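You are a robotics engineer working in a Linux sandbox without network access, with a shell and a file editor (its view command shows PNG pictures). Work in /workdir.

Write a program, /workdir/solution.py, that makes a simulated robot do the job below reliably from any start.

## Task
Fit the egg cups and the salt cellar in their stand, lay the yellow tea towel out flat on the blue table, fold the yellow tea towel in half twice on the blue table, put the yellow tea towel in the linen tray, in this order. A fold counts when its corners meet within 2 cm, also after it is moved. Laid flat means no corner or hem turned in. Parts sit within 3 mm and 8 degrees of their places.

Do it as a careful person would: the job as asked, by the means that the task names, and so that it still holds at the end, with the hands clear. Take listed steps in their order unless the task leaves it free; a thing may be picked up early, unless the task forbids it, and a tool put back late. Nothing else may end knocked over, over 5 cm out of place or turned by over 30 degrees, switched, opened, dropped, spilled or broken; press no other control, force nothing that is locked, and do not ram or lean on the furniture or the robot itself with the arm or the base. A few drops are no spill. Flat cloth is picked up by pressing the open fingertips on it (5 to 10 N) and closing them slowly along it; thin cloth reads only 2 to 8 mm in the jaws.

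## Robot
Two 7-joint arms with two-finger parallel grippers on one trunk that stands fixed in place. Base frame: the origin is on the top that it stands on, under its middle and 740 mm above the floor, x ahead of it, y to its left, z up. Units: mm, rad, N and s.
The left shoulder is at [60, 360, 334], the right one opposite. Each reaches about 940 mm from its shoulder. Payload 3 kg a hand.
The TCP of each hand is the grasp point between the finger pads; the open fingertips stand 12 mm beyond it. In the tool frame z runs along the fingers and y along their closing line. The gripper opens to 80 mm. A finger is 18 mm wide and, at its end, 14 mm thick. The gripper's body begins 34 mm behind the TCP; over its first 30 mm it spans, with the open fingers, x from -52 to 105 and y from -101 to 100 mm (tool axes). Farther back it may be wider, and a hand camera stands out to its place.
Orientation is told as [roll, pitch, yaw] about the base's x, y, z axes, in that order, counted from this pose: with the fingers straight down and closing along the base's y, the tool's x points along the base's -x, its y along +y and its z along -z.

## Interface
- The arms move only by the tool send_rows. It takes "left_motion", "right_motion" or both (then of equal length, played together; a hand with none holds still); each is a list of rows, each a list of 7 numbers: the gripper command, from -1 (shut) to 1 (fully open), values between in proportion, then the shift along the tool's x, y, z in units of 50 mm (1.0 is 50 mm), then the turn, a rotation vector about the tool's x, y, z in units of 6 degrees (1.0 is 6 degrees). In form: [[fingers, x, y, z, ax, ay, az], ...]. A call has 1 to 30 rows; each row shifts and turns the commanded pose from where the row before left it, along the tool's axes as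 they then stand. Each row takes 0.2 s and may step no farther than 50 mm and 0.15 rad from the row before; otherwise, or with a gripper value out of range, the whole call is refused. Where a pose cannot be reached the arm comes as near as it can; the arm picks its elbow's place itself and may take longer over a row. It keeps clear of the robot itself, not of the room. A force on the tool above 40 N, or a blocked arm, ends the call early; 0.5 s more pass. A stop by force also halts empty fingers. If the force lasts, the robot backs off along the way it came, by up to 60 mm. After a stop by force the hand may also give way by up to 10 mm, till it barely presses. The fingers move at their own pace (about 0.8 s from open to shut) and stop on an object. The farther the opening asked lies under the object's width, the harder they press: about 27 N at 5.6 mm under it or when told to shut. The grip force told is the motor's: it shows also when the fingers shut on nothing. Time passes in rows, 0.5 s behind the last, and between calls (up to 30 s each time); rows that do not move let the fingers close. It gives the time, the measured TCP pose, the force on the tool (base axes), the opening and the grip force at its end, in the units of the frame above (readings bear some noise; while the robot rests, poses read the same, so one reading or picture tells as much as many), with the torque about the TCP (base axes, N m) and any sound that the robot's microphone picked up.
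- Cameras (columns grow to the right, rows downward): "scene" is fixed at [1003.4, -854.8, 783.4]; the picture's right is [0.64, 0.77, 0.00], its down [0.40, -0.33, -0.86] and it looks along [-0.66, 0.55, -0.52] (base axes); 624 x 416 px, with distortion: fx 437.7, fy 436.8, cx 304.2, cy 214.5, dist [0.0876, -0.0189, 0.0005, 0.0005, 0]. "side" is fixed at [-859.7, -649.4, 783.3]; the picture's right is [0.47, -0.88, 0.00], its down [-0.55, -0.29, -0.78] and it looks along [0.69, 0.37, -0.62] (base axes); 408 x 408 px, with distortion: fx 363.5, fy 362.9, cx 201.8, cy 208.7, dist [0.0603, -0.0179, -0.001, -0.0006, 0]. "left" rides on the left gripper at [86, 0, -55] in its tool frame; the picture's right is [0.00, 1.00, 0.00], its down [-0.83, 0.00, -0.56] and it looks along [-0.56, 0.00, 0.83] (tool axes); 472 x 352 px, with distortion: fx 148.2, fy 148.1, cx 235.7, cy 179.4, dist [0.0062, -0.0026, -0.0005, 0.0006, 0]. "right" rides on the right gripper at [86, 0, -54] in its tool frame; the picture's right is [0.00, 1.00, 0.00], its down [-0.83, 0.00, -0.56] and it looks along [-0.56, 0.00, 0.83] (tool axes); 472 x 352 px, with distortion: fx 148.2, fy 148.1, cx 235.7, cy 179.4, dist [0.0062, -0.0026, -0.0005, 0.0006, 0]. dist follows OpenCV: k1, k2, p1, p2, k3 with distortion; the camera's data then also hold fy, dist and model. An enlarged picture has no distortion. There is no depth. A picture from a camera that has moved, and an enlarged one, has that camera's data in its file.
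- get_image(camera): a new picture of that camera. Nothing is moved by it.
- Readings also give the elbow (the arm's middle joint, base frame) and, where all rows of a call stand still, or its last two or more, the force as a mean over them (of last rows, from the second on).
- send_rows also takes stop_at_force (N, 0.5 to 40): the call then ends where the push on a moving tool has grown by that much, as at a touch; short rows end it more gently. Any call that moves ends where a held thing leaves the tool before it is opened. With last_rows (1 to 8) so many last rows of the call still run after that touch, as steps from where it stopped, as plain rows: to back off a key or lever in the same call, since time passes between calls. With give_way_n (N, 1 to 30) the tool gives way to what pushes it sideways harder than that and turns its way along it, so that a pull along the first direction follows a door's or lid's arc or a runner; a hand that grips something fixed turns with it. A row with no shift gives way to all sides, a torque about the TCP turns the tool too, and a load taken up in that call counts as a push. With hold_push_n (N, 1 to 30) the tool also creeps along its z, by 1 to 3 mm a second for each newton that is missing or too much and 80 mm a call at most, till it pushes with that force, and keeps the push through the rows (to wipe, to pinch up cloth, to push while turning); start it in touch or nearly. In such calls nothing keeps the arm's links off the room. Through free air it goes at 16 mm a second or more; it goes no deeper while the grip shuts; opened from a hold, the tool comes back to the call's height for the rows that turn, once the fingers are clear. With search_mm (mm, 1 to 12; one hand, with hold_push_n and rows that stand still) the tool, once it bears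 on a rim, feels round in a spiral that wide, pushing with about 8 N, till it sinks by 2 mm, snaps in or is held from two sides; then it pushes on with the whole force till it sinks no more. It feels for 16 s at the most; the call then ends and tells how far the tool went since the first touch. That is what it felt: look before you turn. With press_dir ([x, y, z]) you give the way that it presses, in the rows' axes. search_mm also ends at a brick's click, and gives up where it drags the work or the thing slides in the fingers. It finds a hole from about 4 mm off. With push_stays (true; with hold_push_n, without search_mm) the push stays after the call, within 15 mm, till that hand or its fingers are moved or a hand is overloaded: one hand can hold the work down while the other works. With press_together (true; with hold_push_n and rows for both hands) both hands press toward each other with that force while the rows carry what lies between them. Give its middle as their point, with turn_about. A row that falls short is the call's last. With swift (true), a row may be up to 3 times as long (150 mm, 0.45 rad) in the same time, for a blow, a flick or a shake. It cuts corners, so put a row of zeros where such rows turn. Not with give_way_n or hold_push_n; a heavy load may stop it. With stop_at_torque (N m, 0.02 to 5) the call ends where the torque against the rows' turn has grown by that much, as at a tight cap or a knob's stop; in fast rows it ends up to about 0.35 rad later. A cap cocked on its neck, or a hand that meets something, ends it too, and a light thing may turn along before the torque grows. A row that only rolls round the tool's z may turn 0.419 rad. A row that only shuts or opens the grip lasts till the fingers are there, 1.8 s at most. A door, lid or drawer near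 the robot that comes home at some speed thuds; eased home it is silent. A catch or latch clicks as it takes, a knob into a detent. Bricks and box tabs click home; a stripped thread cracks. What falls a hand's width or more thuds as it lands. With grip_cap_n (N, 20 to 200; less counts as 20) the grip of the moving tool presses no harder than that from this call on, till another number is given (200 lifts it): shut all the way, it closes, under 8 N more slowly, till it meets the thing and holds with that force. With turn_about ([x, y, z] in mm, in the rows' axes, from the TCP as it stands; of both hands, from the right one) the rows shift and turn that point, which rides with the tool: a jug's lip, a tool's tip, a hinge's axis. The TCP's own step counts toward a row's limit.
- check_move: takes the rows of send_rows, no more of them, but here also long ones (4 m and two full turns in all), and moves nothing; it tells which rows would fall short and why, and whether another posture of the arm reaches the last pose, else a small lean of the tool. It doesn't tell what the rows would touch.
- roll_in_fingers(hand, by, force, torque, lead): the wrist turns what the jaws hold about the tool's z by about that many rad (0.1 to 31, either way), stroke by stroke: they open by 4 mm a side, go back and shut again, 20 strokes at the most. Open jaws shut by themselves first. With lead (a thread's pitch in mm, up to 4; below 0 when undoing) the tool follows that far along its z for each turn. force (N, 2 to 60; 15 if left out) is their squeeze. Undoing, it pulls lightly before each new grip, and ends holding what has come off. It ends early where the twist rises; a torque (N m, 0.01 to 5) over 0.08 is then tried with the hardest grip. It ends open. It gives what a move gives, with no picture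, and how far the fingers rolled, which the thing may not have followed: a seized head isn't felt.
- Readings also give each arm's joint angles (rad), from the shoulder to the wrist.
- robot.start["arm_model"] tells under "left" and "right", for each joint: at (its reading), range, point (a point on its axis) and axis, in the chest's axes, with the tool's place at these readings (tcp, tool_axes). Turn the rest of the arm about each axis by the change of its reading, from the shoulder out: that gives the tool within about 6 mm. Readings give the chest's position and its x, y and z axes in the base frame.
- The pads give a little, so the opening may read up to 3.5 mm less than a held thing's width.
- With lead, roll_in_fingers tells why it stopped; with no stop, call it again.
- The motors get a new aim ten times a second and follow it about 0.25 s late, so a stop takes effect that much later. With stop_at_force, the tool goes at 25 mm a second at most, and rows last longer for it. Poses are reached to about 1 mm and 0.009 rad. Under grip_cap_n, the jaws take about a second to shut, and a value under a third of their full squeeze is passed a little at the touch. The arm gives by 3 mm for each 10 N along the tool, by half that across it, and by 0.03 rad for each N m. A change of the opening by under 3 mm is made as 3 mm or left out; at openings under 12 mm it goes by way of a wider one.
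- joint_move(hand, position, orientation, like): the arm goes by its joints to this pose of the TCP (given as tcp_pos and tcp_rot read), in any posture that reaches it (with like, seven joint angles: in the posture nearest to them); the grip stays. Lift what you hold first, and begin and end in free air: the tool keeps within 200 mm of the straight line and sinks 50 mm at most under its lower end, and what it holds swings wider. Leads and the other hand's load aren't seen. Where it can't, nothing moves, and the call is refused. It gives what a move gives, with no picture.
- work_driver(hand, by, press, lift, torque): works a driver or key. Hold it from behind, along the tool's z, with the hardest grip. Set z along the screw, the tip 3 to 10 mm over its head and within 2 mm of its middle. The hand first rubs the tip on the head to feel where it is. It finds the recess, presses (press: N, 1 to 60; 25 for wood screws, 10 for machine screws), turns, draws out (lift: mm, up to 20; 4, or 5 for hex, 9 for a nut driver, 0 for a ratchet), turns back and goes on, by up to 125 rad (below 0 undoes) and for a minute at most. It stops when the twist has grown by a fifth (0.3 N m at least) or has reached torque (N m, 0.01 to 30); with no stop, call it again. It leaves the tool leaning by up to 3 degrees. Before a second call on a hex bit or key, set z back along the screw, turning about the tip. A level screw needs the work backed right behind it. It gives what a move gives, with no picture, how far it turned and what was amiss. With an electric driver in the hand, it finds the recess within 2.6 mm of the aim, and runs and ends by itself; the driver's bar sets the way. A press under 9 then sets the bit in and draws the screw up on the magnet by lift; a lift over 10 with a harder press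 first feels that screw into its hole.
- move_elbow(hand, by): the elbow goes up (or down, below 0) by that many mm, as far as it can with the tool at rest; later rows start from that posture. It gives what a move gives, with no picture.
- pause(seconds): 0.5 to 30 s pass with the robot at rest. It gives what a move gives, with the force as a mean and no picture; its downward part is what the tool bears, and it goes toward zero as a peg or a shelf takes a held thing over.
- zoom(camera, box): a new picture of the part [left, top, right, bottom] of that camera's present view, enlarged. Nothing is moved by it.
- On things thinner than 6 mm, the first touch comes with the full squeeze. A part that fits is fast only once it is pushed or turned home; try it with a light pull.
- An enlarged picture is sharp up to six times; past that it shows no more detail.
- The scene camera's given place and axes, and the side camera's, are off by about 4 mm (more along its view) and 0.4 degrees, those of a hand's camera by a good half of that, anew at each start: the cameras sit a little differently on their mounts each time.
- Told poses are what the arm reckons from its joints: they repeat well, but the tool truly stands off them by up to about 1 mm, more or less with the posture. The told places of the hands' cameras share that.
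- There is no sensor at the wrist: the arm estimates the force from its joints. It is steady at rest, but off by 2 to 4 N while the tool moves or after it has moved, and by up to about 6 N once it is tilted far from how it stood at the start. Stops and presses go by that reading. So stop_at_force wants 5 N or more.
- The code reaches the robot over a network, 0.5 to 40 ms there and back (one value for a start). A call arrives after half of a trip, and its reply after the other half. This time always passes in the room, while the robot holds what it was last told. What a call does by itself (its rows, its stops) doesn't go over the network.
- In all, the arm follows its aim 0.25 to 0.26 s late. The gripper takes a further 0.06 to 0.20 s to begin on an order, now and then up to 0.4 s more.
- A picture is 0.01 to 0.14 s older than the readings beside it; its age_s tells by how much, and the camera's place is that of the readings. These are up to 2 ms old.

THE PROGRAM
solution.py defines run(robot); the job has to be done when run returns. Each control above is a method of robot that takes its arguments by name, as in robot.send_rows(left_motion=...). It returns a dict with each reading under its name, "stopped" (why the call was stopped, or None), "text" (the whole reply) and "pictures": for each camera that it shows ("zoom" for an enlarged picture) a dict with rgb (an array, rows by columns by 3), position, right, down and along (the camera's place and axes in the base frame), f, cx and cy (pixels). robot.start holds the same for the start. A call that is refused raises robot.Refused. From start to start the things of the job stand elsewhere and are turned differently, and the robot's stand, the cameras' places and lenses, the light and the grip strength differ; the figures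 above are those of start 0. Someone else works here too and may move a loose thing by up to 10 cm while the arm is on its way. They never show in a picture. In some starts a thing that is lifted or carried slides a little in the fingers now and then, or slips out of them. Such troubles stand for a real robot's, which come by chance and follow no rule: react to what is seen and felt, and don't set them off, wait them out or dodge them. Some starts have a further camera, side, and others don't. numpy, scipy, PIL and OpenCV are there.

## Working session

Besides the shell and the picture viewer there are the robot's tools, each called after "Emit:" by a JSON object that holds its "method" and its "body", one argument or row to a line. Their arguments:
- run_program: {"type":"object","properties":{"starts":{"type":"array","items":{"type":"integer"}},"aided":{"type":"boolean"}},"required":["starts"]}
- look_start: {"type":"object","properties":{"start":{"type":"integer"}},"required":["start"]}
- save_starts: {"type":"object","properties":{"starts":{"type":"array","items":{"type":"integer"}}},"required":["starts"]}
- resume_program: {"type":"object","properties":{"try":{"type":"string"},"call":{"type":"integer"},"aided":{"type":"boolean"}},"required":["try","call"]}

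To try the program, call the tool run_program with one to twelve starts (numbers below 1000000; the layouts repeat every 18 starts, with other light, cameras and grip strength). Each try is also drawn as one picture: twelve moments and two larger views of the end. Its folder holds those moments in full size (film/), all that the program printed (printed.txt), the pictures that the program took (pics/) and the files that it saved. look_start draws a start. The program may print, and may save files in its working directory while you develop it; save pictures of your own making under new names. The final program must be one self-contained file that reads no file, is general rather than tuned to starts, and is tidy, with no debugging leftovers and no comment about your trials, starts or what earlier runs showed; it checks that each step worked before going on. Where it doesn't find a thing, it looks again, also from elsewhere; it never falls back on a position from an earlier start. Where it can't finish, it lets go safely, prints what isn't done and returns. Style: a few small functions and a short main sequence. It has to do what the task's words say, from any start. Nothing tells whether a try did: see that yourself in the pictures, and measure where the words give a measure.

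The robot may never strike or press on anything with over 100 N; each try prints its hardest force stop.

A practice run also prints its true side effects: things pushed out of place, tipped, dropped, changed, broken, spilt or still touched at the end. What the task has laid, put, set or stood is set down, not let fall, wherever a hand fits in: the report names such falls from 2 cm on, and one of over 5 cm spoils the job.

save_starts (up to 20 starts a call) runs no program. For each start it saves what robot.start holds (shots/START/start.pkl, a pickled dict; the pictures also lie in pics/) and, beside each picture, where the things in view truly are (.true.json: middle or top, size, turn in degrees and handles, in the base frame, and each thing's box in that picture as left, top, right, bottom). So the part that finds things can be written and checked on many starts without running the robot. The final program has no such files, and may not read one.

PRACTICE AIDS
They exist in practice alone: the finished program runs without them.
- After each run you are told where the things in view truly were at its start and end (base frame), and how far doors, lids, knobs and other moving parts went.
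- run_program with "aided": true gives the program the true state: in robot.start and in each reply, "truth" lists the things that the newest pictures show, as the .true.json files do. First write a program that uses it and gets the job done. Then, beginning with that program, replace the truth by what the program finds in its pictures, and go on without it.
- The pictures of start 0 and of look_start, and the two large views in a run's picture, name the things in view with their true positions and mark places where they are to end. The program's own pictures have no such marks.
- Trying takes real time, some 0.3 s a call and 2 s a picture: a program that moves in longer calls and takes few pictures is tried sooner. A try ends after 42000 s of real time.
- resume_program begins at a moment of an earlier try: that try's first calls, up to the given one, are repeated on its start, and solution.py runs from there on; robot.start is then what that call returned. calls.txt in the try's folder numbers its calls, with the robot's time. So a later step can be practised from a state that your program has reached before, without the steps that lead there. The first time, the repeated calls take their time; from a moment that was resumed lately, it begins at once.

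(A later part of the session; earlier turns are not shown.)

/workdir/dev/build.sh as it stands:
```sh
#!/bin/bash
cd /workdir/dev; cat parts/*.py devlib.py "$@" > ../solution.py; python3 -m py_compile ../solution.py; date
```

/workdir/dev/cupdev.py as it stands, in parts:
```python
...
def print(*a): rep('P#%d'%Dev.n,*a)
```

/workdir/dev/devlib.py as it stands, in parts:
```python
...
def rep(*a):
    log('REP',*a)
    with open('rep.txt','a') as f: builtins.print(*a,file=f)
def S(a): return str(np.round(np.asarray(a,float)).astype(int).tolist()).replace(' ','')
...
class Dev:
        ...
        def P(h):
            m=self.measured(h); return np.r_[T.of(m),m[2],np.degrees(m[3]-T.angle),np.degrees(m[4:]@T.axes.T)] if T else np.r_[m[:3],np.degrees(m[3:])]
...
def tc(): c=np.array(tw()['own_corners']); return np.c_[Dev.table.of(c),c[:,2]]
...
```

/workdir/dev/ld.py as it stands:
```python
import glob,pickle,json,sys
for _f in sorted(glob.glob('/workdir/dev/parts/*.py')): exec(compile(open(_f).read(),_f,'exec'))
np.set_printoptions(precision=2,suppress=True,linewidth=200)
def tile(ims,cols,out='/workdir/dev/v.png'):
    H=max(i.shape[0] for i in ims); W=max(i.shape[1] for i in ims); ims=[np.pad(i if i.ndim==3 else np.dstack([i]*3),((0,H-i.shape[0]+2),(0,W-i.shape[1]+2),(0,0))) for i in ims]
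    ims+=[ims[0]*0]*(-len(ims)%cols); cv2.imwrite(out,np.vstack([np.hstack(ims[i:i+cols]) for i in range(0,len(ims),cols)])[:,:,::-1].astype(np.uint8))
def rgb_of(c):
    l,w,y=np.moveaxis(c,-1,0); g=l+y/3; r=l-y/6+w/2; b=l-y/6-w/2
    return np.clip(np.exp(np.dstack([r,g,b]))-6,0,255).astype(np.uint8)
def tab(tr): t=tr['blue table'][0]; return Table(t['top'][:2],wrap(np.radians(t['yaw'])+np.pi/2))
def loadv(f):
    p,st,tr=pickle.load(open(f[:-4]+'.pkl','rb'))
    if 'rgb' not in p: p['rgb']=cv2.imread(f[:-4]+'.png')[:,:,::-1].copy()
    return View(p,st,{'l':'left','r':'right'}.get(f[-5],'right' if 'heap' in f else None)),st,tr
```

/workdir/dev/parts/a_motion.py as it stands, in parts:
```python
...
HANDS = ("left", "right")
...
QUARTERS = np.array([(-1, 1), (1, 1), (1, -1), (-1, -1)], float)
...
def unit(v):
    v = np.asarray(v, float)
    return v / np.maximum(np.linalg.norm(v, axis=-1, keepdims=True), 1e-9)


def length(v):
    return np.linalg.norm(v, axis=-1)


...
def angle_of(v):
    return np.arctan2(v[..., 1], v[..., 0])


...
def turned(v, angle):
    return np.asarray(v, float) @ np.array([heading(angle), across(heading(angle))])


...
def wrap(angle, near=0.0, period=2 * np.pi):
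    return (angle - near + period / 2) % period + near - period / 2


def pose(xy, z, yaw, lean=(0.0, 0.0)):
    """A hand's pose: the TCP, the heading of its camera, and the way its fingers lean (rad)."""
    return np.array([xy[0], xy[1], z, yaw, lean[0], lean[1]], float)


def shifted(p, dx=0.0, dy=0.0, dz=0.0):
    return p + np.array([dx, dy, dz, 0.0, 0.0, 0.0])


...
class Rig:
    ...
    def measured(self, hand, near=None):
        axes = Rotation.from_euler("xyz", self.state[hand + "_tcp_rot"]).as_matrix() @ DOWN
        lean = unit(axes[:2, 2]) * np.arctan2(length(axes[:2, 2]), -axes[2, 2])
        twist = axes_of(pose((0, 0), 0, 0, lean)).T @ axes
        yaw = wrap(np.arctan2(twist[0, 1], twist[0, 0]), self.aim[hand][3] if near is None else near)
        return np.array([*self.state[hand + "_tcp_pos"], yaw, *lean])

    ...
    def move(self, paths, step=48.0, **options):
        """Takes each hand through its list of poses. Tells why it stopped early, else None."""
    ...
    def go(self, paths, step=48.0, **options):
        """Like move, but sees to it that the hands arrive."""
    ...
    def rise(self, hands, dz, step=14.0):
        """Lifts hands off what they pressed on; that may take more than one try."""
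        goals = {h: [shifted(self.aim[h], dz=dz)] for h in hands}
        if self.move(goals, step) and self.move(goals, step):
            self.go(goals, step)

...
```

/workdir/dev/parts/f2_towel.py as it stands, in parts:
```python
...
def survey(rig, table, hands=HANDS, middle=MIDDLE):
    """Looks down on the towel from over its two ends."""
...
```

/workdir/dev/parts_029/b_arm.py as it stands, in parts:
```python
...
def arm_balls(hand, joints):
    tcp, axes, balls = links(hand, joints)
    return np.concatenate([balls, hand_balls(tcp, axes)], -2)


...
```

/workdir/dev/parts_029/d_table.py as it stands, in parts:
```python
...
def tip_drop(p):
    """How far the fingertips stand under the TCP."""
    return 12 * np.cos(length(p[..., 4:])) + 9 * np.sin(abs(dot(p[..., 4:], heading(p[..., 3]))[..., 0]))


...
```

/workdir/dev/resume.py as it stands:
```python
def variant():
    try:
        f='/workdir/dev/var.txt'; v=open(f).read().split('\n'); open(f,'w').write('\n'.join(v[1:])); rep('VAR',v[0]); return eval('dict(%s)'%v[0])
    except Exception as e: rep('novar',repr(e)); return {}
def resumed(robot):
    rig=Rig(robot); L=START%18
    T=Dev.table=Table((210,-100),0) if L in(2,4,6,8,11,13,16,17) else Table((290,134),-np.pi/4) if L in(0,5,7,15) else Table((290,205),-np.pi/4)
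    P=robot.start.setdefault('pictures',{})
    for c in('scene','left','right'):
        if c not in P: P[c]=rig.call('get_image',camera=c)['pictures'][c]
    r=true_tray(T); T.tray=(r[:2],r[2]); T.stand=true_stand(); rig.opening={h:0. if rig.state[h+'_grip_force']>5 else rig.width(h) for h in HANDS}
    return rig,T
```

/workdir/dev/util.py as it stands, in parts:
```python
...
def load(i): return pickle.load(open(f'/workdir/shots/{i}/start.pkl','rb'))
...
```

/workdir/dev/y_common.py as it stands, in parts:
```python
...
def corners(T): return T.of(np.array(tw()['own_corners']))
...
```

```bash
cd /workdir/dev; cat > e32.py <<'E'
def press(rig, hands, depth=2.3):
    def lag(h): return rig.measured(h)[2] - rig.aim[h][2]
    free = {h: min(lag(h), 1.0) for h in hands}
    for _ in range(12):
        steps = {h: np.clip(depth - lag(h) + free[h], 0, 1.5) for h in hands}
        if max(steps.values()) < 0.4: return
        rig.move({h: [shifted(rig.aim[h], dz=-step)] for h, step in steps.items()})
def show(rig,T,tag):
    Dev.tag=tag; p=survey(rig,T); c=tc(); rep(tag,S([c[np.argmin(length(c[:,:2]-x)),2] for x in p.corners]),S(length(p.tips-p.corners))); return p
def stroke(rig,T,p,far,a,b,gap,depth=None,back=False):
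    ks=dict(zip(HANDS,[1,2] if far else [0,3])); P={}; W={}
    for h,k in ks.items():
        way=turned(unit(QUARTERS[k]),p.turn); pt=p.corners[k]-a*way
        P[h]=T.pose(h,pt,15,wrap(angle_of(way),rig.aim[h][3]-T.angle,np.pi)); P[h][2]=tip_drop(P[h])+gap; W[h]=way@T.axes; rig.opening[h]=0.
    rig.go({h:[shifted(q,dz=90)] for h,q in P.items()}); rig.go({h:[shifted(q,dz=12)] for h,q in P.items()},step=20.); rig.move({h:[q] for h,q in P.items()},step=3.)
    if depth: press(rig,HANDS,depth)
    why=rig.move({h:[shifted(rig.aim[h],*(W[h]*(a+b)))] for h in HANDS},step=5.)
    rig.rise(HANDS,30)
@guarded
def run(robot):
    rig,T=resumed(robot)
    p=show(rig,T,'start')
    stroke(rig,T,p,True,50,12,4.5); p=show(rig,T,'wipe')
    stroke(rig,T,p,True,42,5,4,1.2); p=show(rig,T,'rub')
    stroke(rig,T,p,True,12,-12,5,2.5); p=show(rig,T,'dab')
    stroke(rig,T,p,False,70,12,4.5); p=show(rig,T,'wipen')
    stroke(rig,T,p,False,60,5,5,1.2); p=show(rig,T,'rubn')
    stroke(rig,T,p,False,30,5,5,1.2); p=show(rig,T,'rubn2')
E
./build.sh cupdev.py clothdev.py resume.py e32.py
```

```text
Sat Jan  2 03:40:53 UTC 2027
```

Emit:
{"method": "resume_program", "body": {
  "try": "046_start130",
  "call": 237,
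  "aided": true
}}

```text
start 130: the program ran to its end; ended at 352 s after 8 calls; force stops 3, the hardest at 82 N; side effects: none; picture: runs/048_start130/film.png
truly, at the start (base frame, mm): egg cup stand middle [448.0, -540.0, 8.0], turned 171.0 degrees; banded egg cup middle [360.0, -305.0, 26.0], turned 86.0 degrees; banded egg cup middle [415.0, -403.0, 26.0], turned -15.0 degrees; banded egg cup middle [208.0, -534.0, 26.0], turned -10.0 degrees; banded egg cup middle [297.0, -440.0, 26.0], turned 79.0 degrees; blue salt cellar middle [549.0, -406.0, 35.0], turned -147.0 degrees; yellow tea towel middle [132.0, -913.0, 24.0], its own corners [[234.0, -806.0, 1.0], [176.0, -894.0, 1.0], [94.0, -921.0, 41.0], [207.0, -1033.0, 1.0]], 21% lying open; blue table top [210.0, -100.0, 0.0], turned -90.0 degrees; linen tray inside top [362.0, 209.0, 5.0], turned -102.0 degrees; linen tray middle [362.0, 209.0, 15.0], turned 78.0 degrees
truly, at the end (base frame, mm): egg cup stand middle [449.0, -541.0, 8.0], turned 171.0 degrees; banded egg cup middle [482.0, -586.0, 34.0], turned 27.0 degrees; banded egg cup middle [417.0, -496.0, 34.0], turned -15.0 degrees; banded egg cup middle [494.0, -507.0, 34.0], turned -69.0 degrees; banded egg cup middle [403.0, -574.0, 34.0], turned -56.0 degrees; blue salt cellar middle [450.0, -541.0, 43.0], turned -132.0 degrees; yellow tea towel middle [460.0, 223.0, -1.0], its own corners [[618.0, 201.0, -146.0], [620.0, 288.0, -1.0], [220.0, 307.0, 11.0], [503.0, 277.0, 14.0]], 29% lying open; blue table top [210.0, -100.0, 0.0], turned -90.0 degrees; linen tray inside top [388.0, 431.0, 5.0], turned -90.0 degrees; linen tray middle [388.0, 431.0, 15.0], turned 90.0 degrees
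```

```bash
cd /workdir/dev; cat ../runs/048_start130/rep.txt; python3 tv.py 4 1.7 048:130:0-200
```

```text
sv #7 0.29 top 31 [211,169,401,285] A0.26 [116,371,152,370]  tip31 err [8,41,60,115]
start [11,-1,-146,11] [4,13,7,32]
EXC #8 Trouble('stopped in row 1 (left hand): the arm was blocked; the commanded pose is now the measured one') ['stroke', 'go']
2
```

View /workdir/dev/v.png

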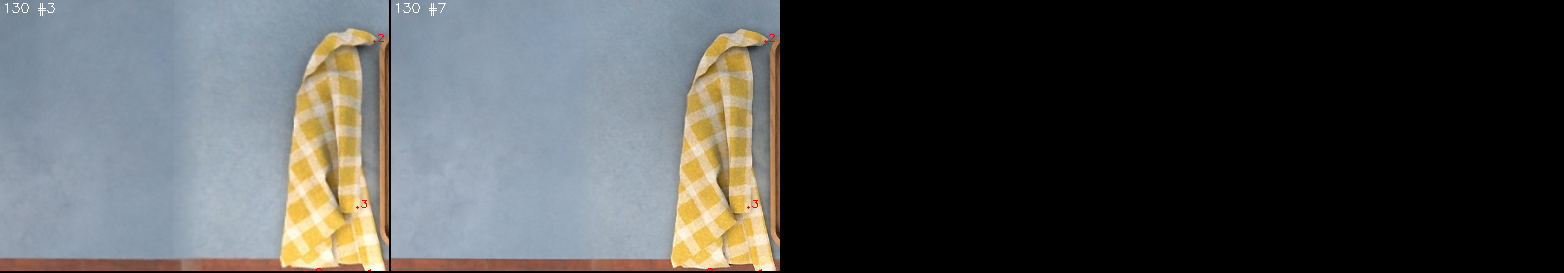

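```bash
cd /workdir/runs/046_start143; ls | grep -v '^s[0-9]' | tr '\n' ' '; sed -n '341,348p' calls.txt | cut -c1-420; grep -E '^#34[3-7] ' log.txt | sed -E 's/.*e\[[^]]*\]//' | cut -c1-300; cat ../0*/log.txt | grep -oE "\('[a-z_ ]*short[a-z_ ]*', .{0,200}" | sed -n '1p;5p;20p'; cat ../04[6]*/log.txt | grep -cE "short"
```

```text
calls.txt film film.png log.txt pics printed.txt rep.txt solution.py 341 556.1 s send_rows
342 558.5 s send_rows
343 561.4 s send_rows
344 562.2 s send_rows
345 562.9 s send_rows
346 565.5 s send_rows
347 568.0 s send_rows
348 569.3 s send_rows
 
 
 
 
 stopped in row 9 (right hand): the force on the tool passed its limit at 66 N (the reading
2
```

```bash
cd /workdir/runs; grep -hE "short" 0*/log.txt | sed -E 's/ q\[[^]]*\] e\[[^]]*\]//g' | cut -c1-420 | awk 'NR%6==1' | head -12; python3 - <<'E'
import pickle,glob
keys={}
for f in glob.glob('/workdir/runs/046*/*.pkl'):
    p,st,tr=pickle.load(open(f,'rb'))
    for k in st: keys[k]=keys.get(k,0)+1
print(keys)
E
cd /workdir/dev; cat > t19.py <<'E'
exec(open('ld.py').read())
l=arm_balls('left',np.array([0.79,0.12,0.13,2.27,-0.02,0.75,0.83])); r=arm_balls('right',np.array([0.37,1.19,0.01,1.0,0.27,1.71,-1.26]))
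d=length(l[:,None,:3]-r[None,:,:3])-l[:,3,None]-r[None,:,3]; i,j=np.unravel_index(d.argmin(),d.shape); print(d.min(),i,j,l[i],r[j])
E
python3 t19.py
```

```text
cup [  43. -106.] left ['xxppxxxx', '.p......', 'pppppppp'] d would fall short: row 2, 3 (row 2: the arm would meet the other arm; short by 48.0 mm and 0.0 rad; another posture of the arm reaches the last pose)
    if why and 'short' not in why: raise Trouble(why)
 right 55 0 0.4 1 right hand would fall short: row 1, 2, 3, 4, 5, 6, 7, 8, 9, 10, 11, 12, 13, 14, 15, 16, 17, 18, 19, 20, 21, 22, 23 (row 1: joint 4 at its end (1 is at the shoulder); short by 49.0 mm and 0.157 rad; no clear posture reaches the last pose from here) {'stopped': None, 'right hand would fall short': 'row 1, 2, 3, 4, 5, 6, 7, 8, 9, 10, 11, 12, 13, 14, 15, 16, 17, 18, 19, 20, 21, 22, 23 (row 1: joint 4 at
 right 55 3.1 0.8 3 right hand would fall short: row 21, 22, 23, 24, 25 (row 21: joint 4 at its end (1 is at the shoulder); short by 5.0 mm and 0.0 rad; no clear posture reaches the last pose from here) {'stopped': None, 'right hand would fall short': 'row 21, 22, 23, 24, 25 (row 21: joint 4 at its end (1 is at the shoulder); short by 5.0 mm and 0.0 rad; no clear posture reaches the last pose from here)', 'pictures':
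 right 125 0 -0.8 1 right hand would fall short: row 18, 19, 20, 21, 22, 23 (row 18: joint 4 at its end (1 is at the shoulder); short by 8.0 mm and 0.0 rad; no clear posture reaches the last pose from here) {'stopped': None, 'right hand would fall short': 'row 18, 19, 20, 21, 22, 23 (row 18: joint 4 at its end (1 is at the shoulder); short by 8.0 mm and 0.0 rad; no clear posture reaches the last pose from here)', 'pi
 right 125 3.1 -0.4 3 right hand would fall short: row 3, 4, 5, 6, 7, 8, 9, 10, 11, 12, 13, 14, 15, 16, 17, 18, 19, 20, 21, 22, 23, 24, 25 (row 3: joint 2, 4 at its end (1 is at the shoulder); short by 18.0 mm and 0.698 rad; no clear posture reaches the last pose from here) {'stopped': None, 'right hand would fall short': 'row 3, 4, 5, 6, 7, 8, 9, 10, 11, 12, 13, 14, 15, 16, 17, 18, 19, 20, 21, 22, 23, 24, 25 (row 3:
 right 125 1.6 0 2 right hand would fall short: row 6, 7, 8, 9, 10, 11, 12, 13, 14, 15, 16, 17, 18, 19, 20, 21, 22, 23, 24 (row 6: joint 4 at its end (1 is at the shoulder); short by 10.0 mm and 0.0 rad; no clear posture reaches the last pose from here) {'stopped': None, 'right hand would fall short': 'row 6, 7, 8, 9, 10, 11, 12, 13, 14, 15, 16, 17, 18, 19, 20, 21, 22, 23, 24 (row 6: joint 4 at its end (1 is at the s
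 left 55 0 0.4 3 left hand would fall short: row 3, 11, 12, 13, 14, 15, 16, 17, 18, 19, 20, 21, 22, 23, 24, 25, 26, 27 (row 3: the arm would meet the other arm; short by 7.0 mm and 0.105 rad; no clear posture reaches the last pose from here) {'stopped': None, 'left hand would fall short': 'row 3, 11, 12, 13, 14, 15, 16, 17, 18, 19, 20, 21, 22, 23, 24, 25, 26, 27 (row 3: the arm would meet the other arm; short by 7.0 
 left 55 3.1 0.8 1 left hand would fall short: row 21, 22, 23, 24, 25 (row 21: the arm would meet the robot's body; short by 4.0 mm and 0.0 rad; no clear posture reaches the last pose from here) {'stopped': None, 'left hand would fall short': "row 21, 22, 23, 24, 25 (row 21: the arm would meet the robot's body; short by 4.0 mm and 0.0 rad; no clear posture reaches the last pose from here)", 'pictures': {}}
 left 125 0 -0.8 3 left hand would fall short: row 23, 24, 25, 26, 27 (row 23: the arm would meet the robot's body; short by 4.0 mm and 0.0 rad; no clear posture reaches the last pose from here) {'stopped': None, 'left hand would fall short': "row 23, 24, 25, 26, 27 (row 23: the arm would meet the robot's body; short by 4.0 mm and 0.0 rad; no clear posture reaches the last pose from here)", 'pictures': {}}
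 left 125 3.1 -0.4 1 left hand would fall short: row 1, 2, 3, 4, 5, 6, 7, 8, 9, 10, 11, 12, 13, 14, 15, 16, 17, 18, 19, 20, 21, 22, 23, 24, 25 (row 1: the arm would meet the other arm; short by 48.0 mm and 0.122 rad; no clear posture reaches the last pose from here) {'stopped': None, 'left hand would fall short': 'row 1, 2, 3, 4, 5, 6, 7, 8, 9, 10, 11, 12, 13, 14, 15, 16, 17, 18, 19, 20, 21, 22, 23, 24, 25 (row 1: th
 left 125 1.6 0 2 left hand would fall short: row 15, 16, 17, 18, 19, 20, 21, 22, 23, 24, 25, 26 (row 15: the arm would meet the other arm; short by 9.0 mm and 0.0 rad; no clear posture reaches the last pose from here) {'stopped': None, 'left hand would fall short': 'row 15, 16, 17, 18, 19, 20, 21, 22, 23, 24, 25, 26 (row 15: the arm would meet the other arm; short by 9.0 mm and 0.0 rad; no clear posture reaches the 
{'stopped': 723, 'text': 723, 't': 723, 'left_tcp_pos': 723, 'left_tcp_rot': 723, 'left_wrist_force': 723, 'left_wrist_torque': 723, 'left_width': 723, 'left_grip_force': 723, 'left_joint angles': 723, 'left_elbow': 723, 'right_tcp_pos': 723, 'right_tcp_rot': 723, 'right_wrist_force': 723, 'right_wrist_torque': 723, 'right_width': 723, 'right_grip_force': 723, 'right_joint angles': 723, 'right_elbow': 723, "left joints allow a turn about the tool's z of": 157, "right joints allow a turn about the tool's z of": 157, 'chest position': 723, 'chest axes': 723, 'stops so far': 101, 'arm_model': 12, 'left_mean force': 6, 'right_mean force': 6, 'left hand out of reach, approached as far as the arm can': 22, 'right hand out of reach, approached as far as the arm can': 17}
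4.883679878819791 24 5 [ 375.11 -123.44  327.51   28.  ] [ 342.82 -193.65  375.34   58.  ]
```

```bash
cd /workdir/dev; wc -l parts/*.py *.py *.sh | tail -70; cat parts/a_motion.py
```

```text
    47 e20.py
    25 e21.py
    43 e22.py
    20 e23.py
     5 e24.py
    25 e25.py
    37 e26.py
    45 e27.py
    35 e28.py
    19 e29.py
    17 e3.py
    11 e30.py
    27 e31.py
    28 e32.py
    30 e4.py
    81 e5.py
    33 e6.py
    24 e7.py
    34 e8.py
    26 e9.py
     1 k.py
    27 lay.py
    14 ld.py
    72 lib0.py
    15 m1.py
    45 mock.py
    18 mont.py
    11 o.py
     4 p_common.py
    10 pat.py
    34 place.py
    12 resume.py
     6 sub.py
    32 sweep.py
     6 sweep2.py
     8 t1.py
    10 t10.py
    10 t11.py
    12 t12.py
     7 t13.py
    15 t14.py
    10 t16.py
    18 t17.py
     5 t18.py
     3 t19.py
    12 t2.py
     9 t3.py
    22 t4.py
     8 t5.py
    16 t6.py
    17 t7.py
    12 t8.py
    15 t9.py
     9 t9b.py
    19 t_col.py
    12 t_h.py
    23 t_ik.py
    20 t_o.py
    10 t_v.py
    19 tv.py
    25 util.py
    74 x_common.py
   157 y_common.py
    27 z_common.py
     2 build.sh
     3 lg.sh
     3 mon.sh
     3 rp.sh
     3 show.sh
  3740 total
import contextlib
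import itertools

import cv2
import numpy as np
from scipy import ndimage, optimize
from scipy.spatial.transform import Rotation

HANDS = ("left", "right")
OTHER = {"left": "right", "right": "left"}
SHOULDER = {"left": np.array([60.0, 360.0, 334.0]), "right": np.array([60.0, -360.0, 334.0])}
SIDE = {"left": 1.0, "right": -1.0}
DOWN = np.diag([-1.0, 1.0, -1.0])
UP = np.array([0.0, 0.0, 1.0])
QUARTERS = np.array([(-1, 1), (1, 1), (1, -1), (-1, -1)], float)


class Trouble(Exception):
    """A step did not work."""


# ---------------------------------------------------------------- geometry

def unit(v):
    v = np.asarray(v, float)
    return v / np.maximum(np.linalg.norm(v, axis=-1, keepdims=True), 1e-9)


def length(v):
    return np.linalg.norm(v, axis=-1)


def heading(angle):
    return np.stack([np.cos(angle), np.sin(angle)], -1)


def angle_of(v):
    return np.arctan2(v[..., 1], v[..., 0])


def across(v):
    """The vector turned a quarter turn to the left."""
    return np.stack([-v[..., 1], v[..., 0]], -1)


def lifted(xy, z=0.0):
    xy = np.asarray(xy, float)
    return np.concatenate([xy, np.broadcast_to(np.asarray(z, float)[..., None], xy[..., :1].shape)], -1)


def turned(v, angle):
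    return np.asarray(v, float) @ np.array([heading(angle), across(heading(angle))])


def lattice(low, high, step):
    return np.dstack(np.meshgrid(*[np.arange(a, b, step) for a, b in zip(low, high)], indexing="ij"))


def wrap(angle, near=0.0, period=2 * np.pi):
    return (angle - near + period / 2) % period + near - period / 2


def pose(xy, z, yaw, lean=(0.0, 0.0)):
    """A hand's pose: the TCP, the heading of its camera, and the way its fingers lean (rad)."""
    return np.array([xy[0], xy[1], z, yaw, lean[0], lean[1]], float)


def shifted(p, dx=0.0, dy=0.0, dz=0.0):
    return p + np.array([dx, dy, dz, 0.0, 0.0, 0.0])


def axes_of(p):
    """The tool's axes, as columns, of one pose or of several."""
    _, _, _, yaw, lean_x, lean_y = np.reshape(p, (-1, 6)).T
    turn = Rotation.from_rotvec(np.c_[lean_y, -lean_x, 0 * yaw]) * Rotation.from_rotvec(yaw[:, None] * UP)
    return (turn.as_matrix() @ DOWN).reshape(*np.shape(p)[:-1], 3, 3)


def bearing(hand, xy):
    """The direction of a point as seen from an arm's foot."""
    return wrap(angle_of(np.asarray(xy)[..., :2] - SHOULDER[hand][:2]), -0.7)


def wrist_yaw(hand, xy, yaw):
    """The yaw, give or take whole turns, that lies within the wrist's range at that point."""
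    return wrap(yaw, bearing(hand, xy) - 0.785 * SIDE[hand])


# ---------------------------------------------------------------- the robot

class Rig:
    """The robot, with the poses and openings that its hands were last told."""

    def __init__(self, robot):
        self.robot = robot
        self.state = robot.start
        self.aim = {h: self.measured(h, bearing(h, self.state[h + "_tcp_pos"]) - 0.785 * SIDE[h]) for h in HANDS}
        self.opening = {h: min(self.width(h), 80.0) if self.width(h) > 15 else 0.0 for h in HANDS}
        self.camera_error = {h: np.zeros(2) for h in HANDS}

    def call(self, name, **arguments):
        try:
            reply = getattr(self.robot, name)(**arguments)
        except self.robot.Refused as refusal:
            raise Trouble(f"{name} was refused: {refusal}") from refusal
        if "left_tcp_pos" in reply:
            self.state = reply
        return reply

    def measured(self, hand, near=None):
        axes = Rotation.from_euler("xyz", self.state[hand + "_tcp_rot"]).as_matrix() @ DOWN
        lean = unit(axes[:2, 2]) * np.arctan2(length(axes[:2, 2]), -axes[2, 2])
        twist = axes_of(pose((0, 0), 0, 0, lean)).T @ axes
        yaw = wrap(np.arctan2(twist[0, 1], twist[0, 0]), self.aim[hand][3] if near is None else near)
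        return np.array([*self.state[hand + "_tcp_pos"], yaw, *lean])

    def width(self, hand):
        return self.state[hand + "_width"]

    def force(self, hand):
        return np.array(self.state[hand + "_wrist_force"])

    def holds(self, hand):
        return self.opening[hand] == 0 and self.width(hand) > 0.8

    def rows(self, paths, step, turn):
        """Rows that take the hands through their poses in step with each other."""
        rows = {h: [] for h in paths}
        last = {h: self.aim[h] for h in paths}
        for goals in zip(*paths.values()):
            legs = {h: g - last[h] for h, g in zip(paths, goals)}
            count = max(max(length(d[:3]) / step, length(d[3:]) / turn) for d in legs.values())
            count = max(1, int(np.ceil(count - 1e-6)))
            for h, d in legs.items():
                poses = last[h] + np.linspace(0, 1, count + 1)[:, None] * d
                axes = axes_of(poses)
                back = axes[:-1].transpose(0, 2, 1)
                shifts = (back @ np.diff(poses[:, :3], axis=0)[..., None])[..., 0] / 50
                turns = Rotation.from_matrix(back @ axes[1:]).as_rotvec() / np.radians(6)
                rows[h] += np.c_[np.full(count, self.opening[h] / 40 - 1), shifts, turns].tolist()
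                last[h] = poses[-1]
        return rows

    def move(self, paths, step=48.0, **options):
        """Takes each hand through its list of poses. Tells why it stopped early, else None."""
        rows = self.rows(paths, step, 0.14)
        for first in range(0, len(next(iter(rows.values()))), 30):
            reply = self.call("send_rows", **{h + "_motion": r[first:first + 30] for h, r in rows.items()}, **options)
            why = reply["stopped"] or next((key for key in reply if "short" in key), None)
            if why:
                self.aim.update({h: self.measured(h) for h in paths})
                return why
            self.aim.update({h: self.measured(h, self.aim[h][3] - sum(r[6] for r in rows[h][first:first + 30]) * np.radians(6))
                             for h in paths})
        self.aim.update({h: np.array(path[-1], float) for h, path in paths.items()})
        return None

    def go(self, paths, step=48.0, **options):
        """Like move, but sees to it that the hands arrive."""
        for _ in range(3):
            why = self.move(paths, step, **options)
            if why and "short" not in why and "left the tool" not in why:
                raise Trouble(why)
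            if all(length(self.measured(h)[:3] - path[-1][:3]) < 4 for h, path in paths.items()):
                return
            self.aim.update({h: self.measured(h) for h in paths})
            paths = {h: path[-1:] for h, path in paths.items()}
        raise Trouble("a hand cannot get to its place")

    def shift(self, hands, dx=0.0, dy=0.0, dz=0.0, step=48.0):
        self.go({h: [shifted(self.aim[h], dx, dy, dz)] for h in hands}, step)

    def rise(self, hands, dz, step=14.0):
        """Lifts hands off what they pressed on; that may take more than one try."""
        goals = {h: [shifted(self.aim[h], dz=dz)] for h in hands}
        if self.move(goals, step) and self.move(goals, step):
            self.go(goals, step)

    def raise_elbows(self, hands=HANDS):
        """Brings back up the elbows that have swung out to a side."""
        for h in hands:
            elbow = (self.state[h + "_elbow"] - SHOULDER[h])[:2]
            if abs(across(heading(bearing(h, self.aim[h]))) @ elbow) > 35:
                self.call("move_elbow", hand=h, by=200)

    def jaws(self, openings, drift=None, **options):
        """Takes the fingers through lists of openings; the hands drift by so much for each millimetre of these."""
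        rows = {h: [] for h in openings}
        for h, widths in openings.items():
            for width in widths:
                shift = drift[h] * (width - self.opening[h]) if drift else np.zeros(3)
                rows[h].append([float(width) / 40 - 1, *(shift @ axes_of(self.aim[h]) / 50).tolist(), 0, 0, 0])
                self.opening[h], self.aim[h] = float(width), shifted(self.aim[h], *shift)
        why = self.call("send_rows", **{h + "_motion": r for h, r in rows.items()}, **options)["stopped"]
        if why or options:
            self.aim.update({h: self.measured(h) for h in rows})
        return why

    def can(self, paths):
        rows = self.rows(paths, 400.0, 1.2)
        try:
            return "short" not in self.call("check_move", **{h + "_motion": r for h, r in rows.items()})["text"]
        except Trouble:
            return False

    def grip(self, hands, opening, **options):
        return self.jaws({h: [opening] for h in hands}, **options)
```

```bash
cd /workdir/dev; cat parts/b_arm.py
```

```text
# ---------------------------------------------------------------- the arms' postures

JOINT_LOW = np.array([-2.862, -1.728, -2.862, 0.105, -2.862, -0.576, -3.648])
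JOINT_HIGH = np.array([2.862, 1.728, 2.862, 3.037, 2.862, 3.124, 2.077])
UPPER_ARM, FOREARM, KINK, WRIST, HAND = 316.0, 384.0, 82.5, 88.0, 207.0

# Balls that cover the gripper's body, its cameras and its open fingers: tool x, y, z and radius.
HAND_BALLS = np.array([(0, y, -62, 33) for y in (-70, -35, 0, 35, 70)]
                      + [(-34, 0, -52, 24), (88, 0, -56, 26), (50, 0, -80, 20), (0, 0, -115, 46)]
                      + [(0, y, -120, 28) for y in (-62, 62)]
                      + [(0, y, z, 12) for y in (-38, 38) for z in (-22, 0)], float)
# Balls that cover the mast, its bracket and the arms' feet: base x, y, z and radius.
MAST_BALLS = np.array([(10 - 0.21 * z, 0, z, 24) for z in range(130, 1100, 40)]
                      + [(x, 0, 92, 35) for x in (-88, -45, 0, 42)] + [(0, 0, 22, 48)], float)
FOOT_BALLS = np.array([(0, 0, z, 62) for z in (90, 140, 190, 240)]
                      + [(0, 0, 25, 74), (-60, 0, 70, 72), (-90, 50, 0, 55), (-90, -50, 0, 55)], float)


def dot(a, b):
    return (a * b).sum(-1, keepdims=True)


def postures(hand, poses, last_joint):
    """The joint angles that reach the poses with those angles of the last joint: four ways each, NaN for none."""
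    mirror = np.array([1.0, -SIDE[hand], 1.0])
    axes = axes_of(poses)
    q7 = np.asarray(last_joint, float)[:, None, None, None]
    along = (axes[..., 2] * mirror)[..., None, None, None, :]
    out = (-axes[..., 0] * mirror)[..., None, None, None, :] * np.cos(q7) \
        - SIDE[hand] * (axes[..., 1] * mirror)[..., None, None, None, :] * np.sin(q7)
    span = ((poses[..., :3] - SHOULDER[hand]) * mirror)[..., None, None, None, :] - HAND * along - WRIST * out
    upper, lower = np.hypot(UPPER_ARM, KINK), np.hypot(FOREARM, KINK)
    with np.errstate(invalid="ignore"):
        q4 = np.arctan(KINK / UPPER_ARM) + np.arctan(KINK / FOREARM) \
            + np.arccos((dot(span, span) - upper ** 2 - lower ** 2) / (2 * upper * lower))
        ahead = FOREARM + UPPER_ARM * np.cos(q4) + KINK * np.sin(q4)
        q6 = np.arctan2(dot(span, out), dot(span, along)) + np.array([1.0, -1.0])[:, None, None] \
            * np.arccos(ahead / np.hypot(dot(span, out), dot(span, along)))
    fore = along * np.cos(q6) + out * np.sin(q6)
    under = (span - ahead * fore) / (KINK * np.cos(q4) - KINK - UPPER_ARM * np.sin(q4))
    arm = fore * np.cos(q4) - under * np.sin(q4)
    hinge = np.cross(fore, under)
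    knuckle = np.cross(out, along)
    q5 = np.arctan2(dot(np.cross(hinge, knuckle), fore), dot(hinge, knuckle))
    flip = np.array([1.0, -1.0])[:, None]
    q2 = flip * np.arccos(np.clip(arm[..., 2:], -1, 1))
    q1 = np.arctan2(flip * arm[..., 1:2], flip * arm[..., :1])
    pivot = np.concatenate([-np.sin(q1), np.cos(q1), 0 * q1], -1)
    q3 = np.arctan2(dot(np.cross(pivot, hinge), arm), dot(pivot, hinge))
    joints = np.concatenate(np.broadcast_arrays(q1, q2, q3, q4, q5, wrap(q6, 1.3), q7), -1)
    return joints.reshape(*np.shape(poses)[:-1], -1, 7)


def links(hand, joints):
    """An arm in its postures: the TCP, the tool's axes, and balls that cover it from the shoulder to the wrist."""
    q = np.moveaxis(np.asarray(joints, float), -1, 0)[..., None]
    c, s, mirror = np.cos(q), np.sin(q), np.array([1.0, -SIDE[hand], 1.0])
    radial = np.concatenate([c[0], s[0], 0 * c[0]], -1)
    pivot = np.cross(UP, radial)
    arm = UP * c[1] + radial * s[1]
    hinge = pivot * c[2] + np.cross(arm, pivot) * s[2]
    front = np.cross(hinge, arm)
    fore, under = arm * c[3] + front * s[3], front * c[3] - arm * s[3]
    knuckle = hinge * c[4] + np.cross(fore, hinge) * s[4]
    below = np.cross(knuckle, fore)
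    along, out = fore * c[5] + below * s[5], fore * s[5] - below * c[5]
    axes = np.stack([knuckle * s[6] - out * c[6], -SIDE[hand] * (knuckle * c[6] + out * s[6]), along], -1)
    elbow = UPPER_ARM * arm + KINK * front
    wrist = elbow - KINK * under + FOREARM * fore
    flange = wrist + WRIST * out
    centres, radii = zip(
        (70 * pivot, 60), (-70 * pivot, 60), (90 * arm, 58), (160 * arm, 58), (235 * arm + 15 * front, 60),
        (elbow + 52 * hinge, 58), (elbow - 52 * hinge, 58), (wrist - 300 * fore + 15 * under, 60),
        (wrist - 230 * fore, 56), (wrist - 160 * fore + 60 * knuckle, 40), (wrist - 95 * fore + 85 * knuckle, 36),
        (wrist + 75 * knuckle, 54), (wrist, 52), (flange - 35 * along, 48), (flange + 30 * along, 48))
    return ((flange + HAND * along) * mirror + SHOULDER[hand], axes * mirror[:, None],
            lifted(np.stack(centres, -2) * mirror + SHOULDER[hand], radii))


def hand_balls(tcp, axes):
    return lifted(tcp[..., None, :] + HAND_BALLS[:, :3] @ np.swapaxes(axes, -1, -2), HAND_BALLS[:, 3])


def arm_balls(hand, joints):
    tcp, axes, balls = links(hand, joints)
    return np.concatenate([balls, hand_balls(tcp, axes)], -2)


def gap(balls, others):
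    """The least distance between two sets of balls."""
    a, b = balls[..., :3], others[..., :3]
    squared = dot(a, a) + np.swapaxes(dot(b, b), -1, -2) - 2 * a @ np.swapaxes(b, -1, -2)
    return (np.sqrt(np.maximum(squared, 0)) - balls[..., 3:] - np.swapaxes(others[..., 3:], -1, -2)).min((-1, -2))


def foot_balls(hand):
    return FOOT_BALLS + [*SHOULDER[hand][:2], 0.0, 0.0]
```

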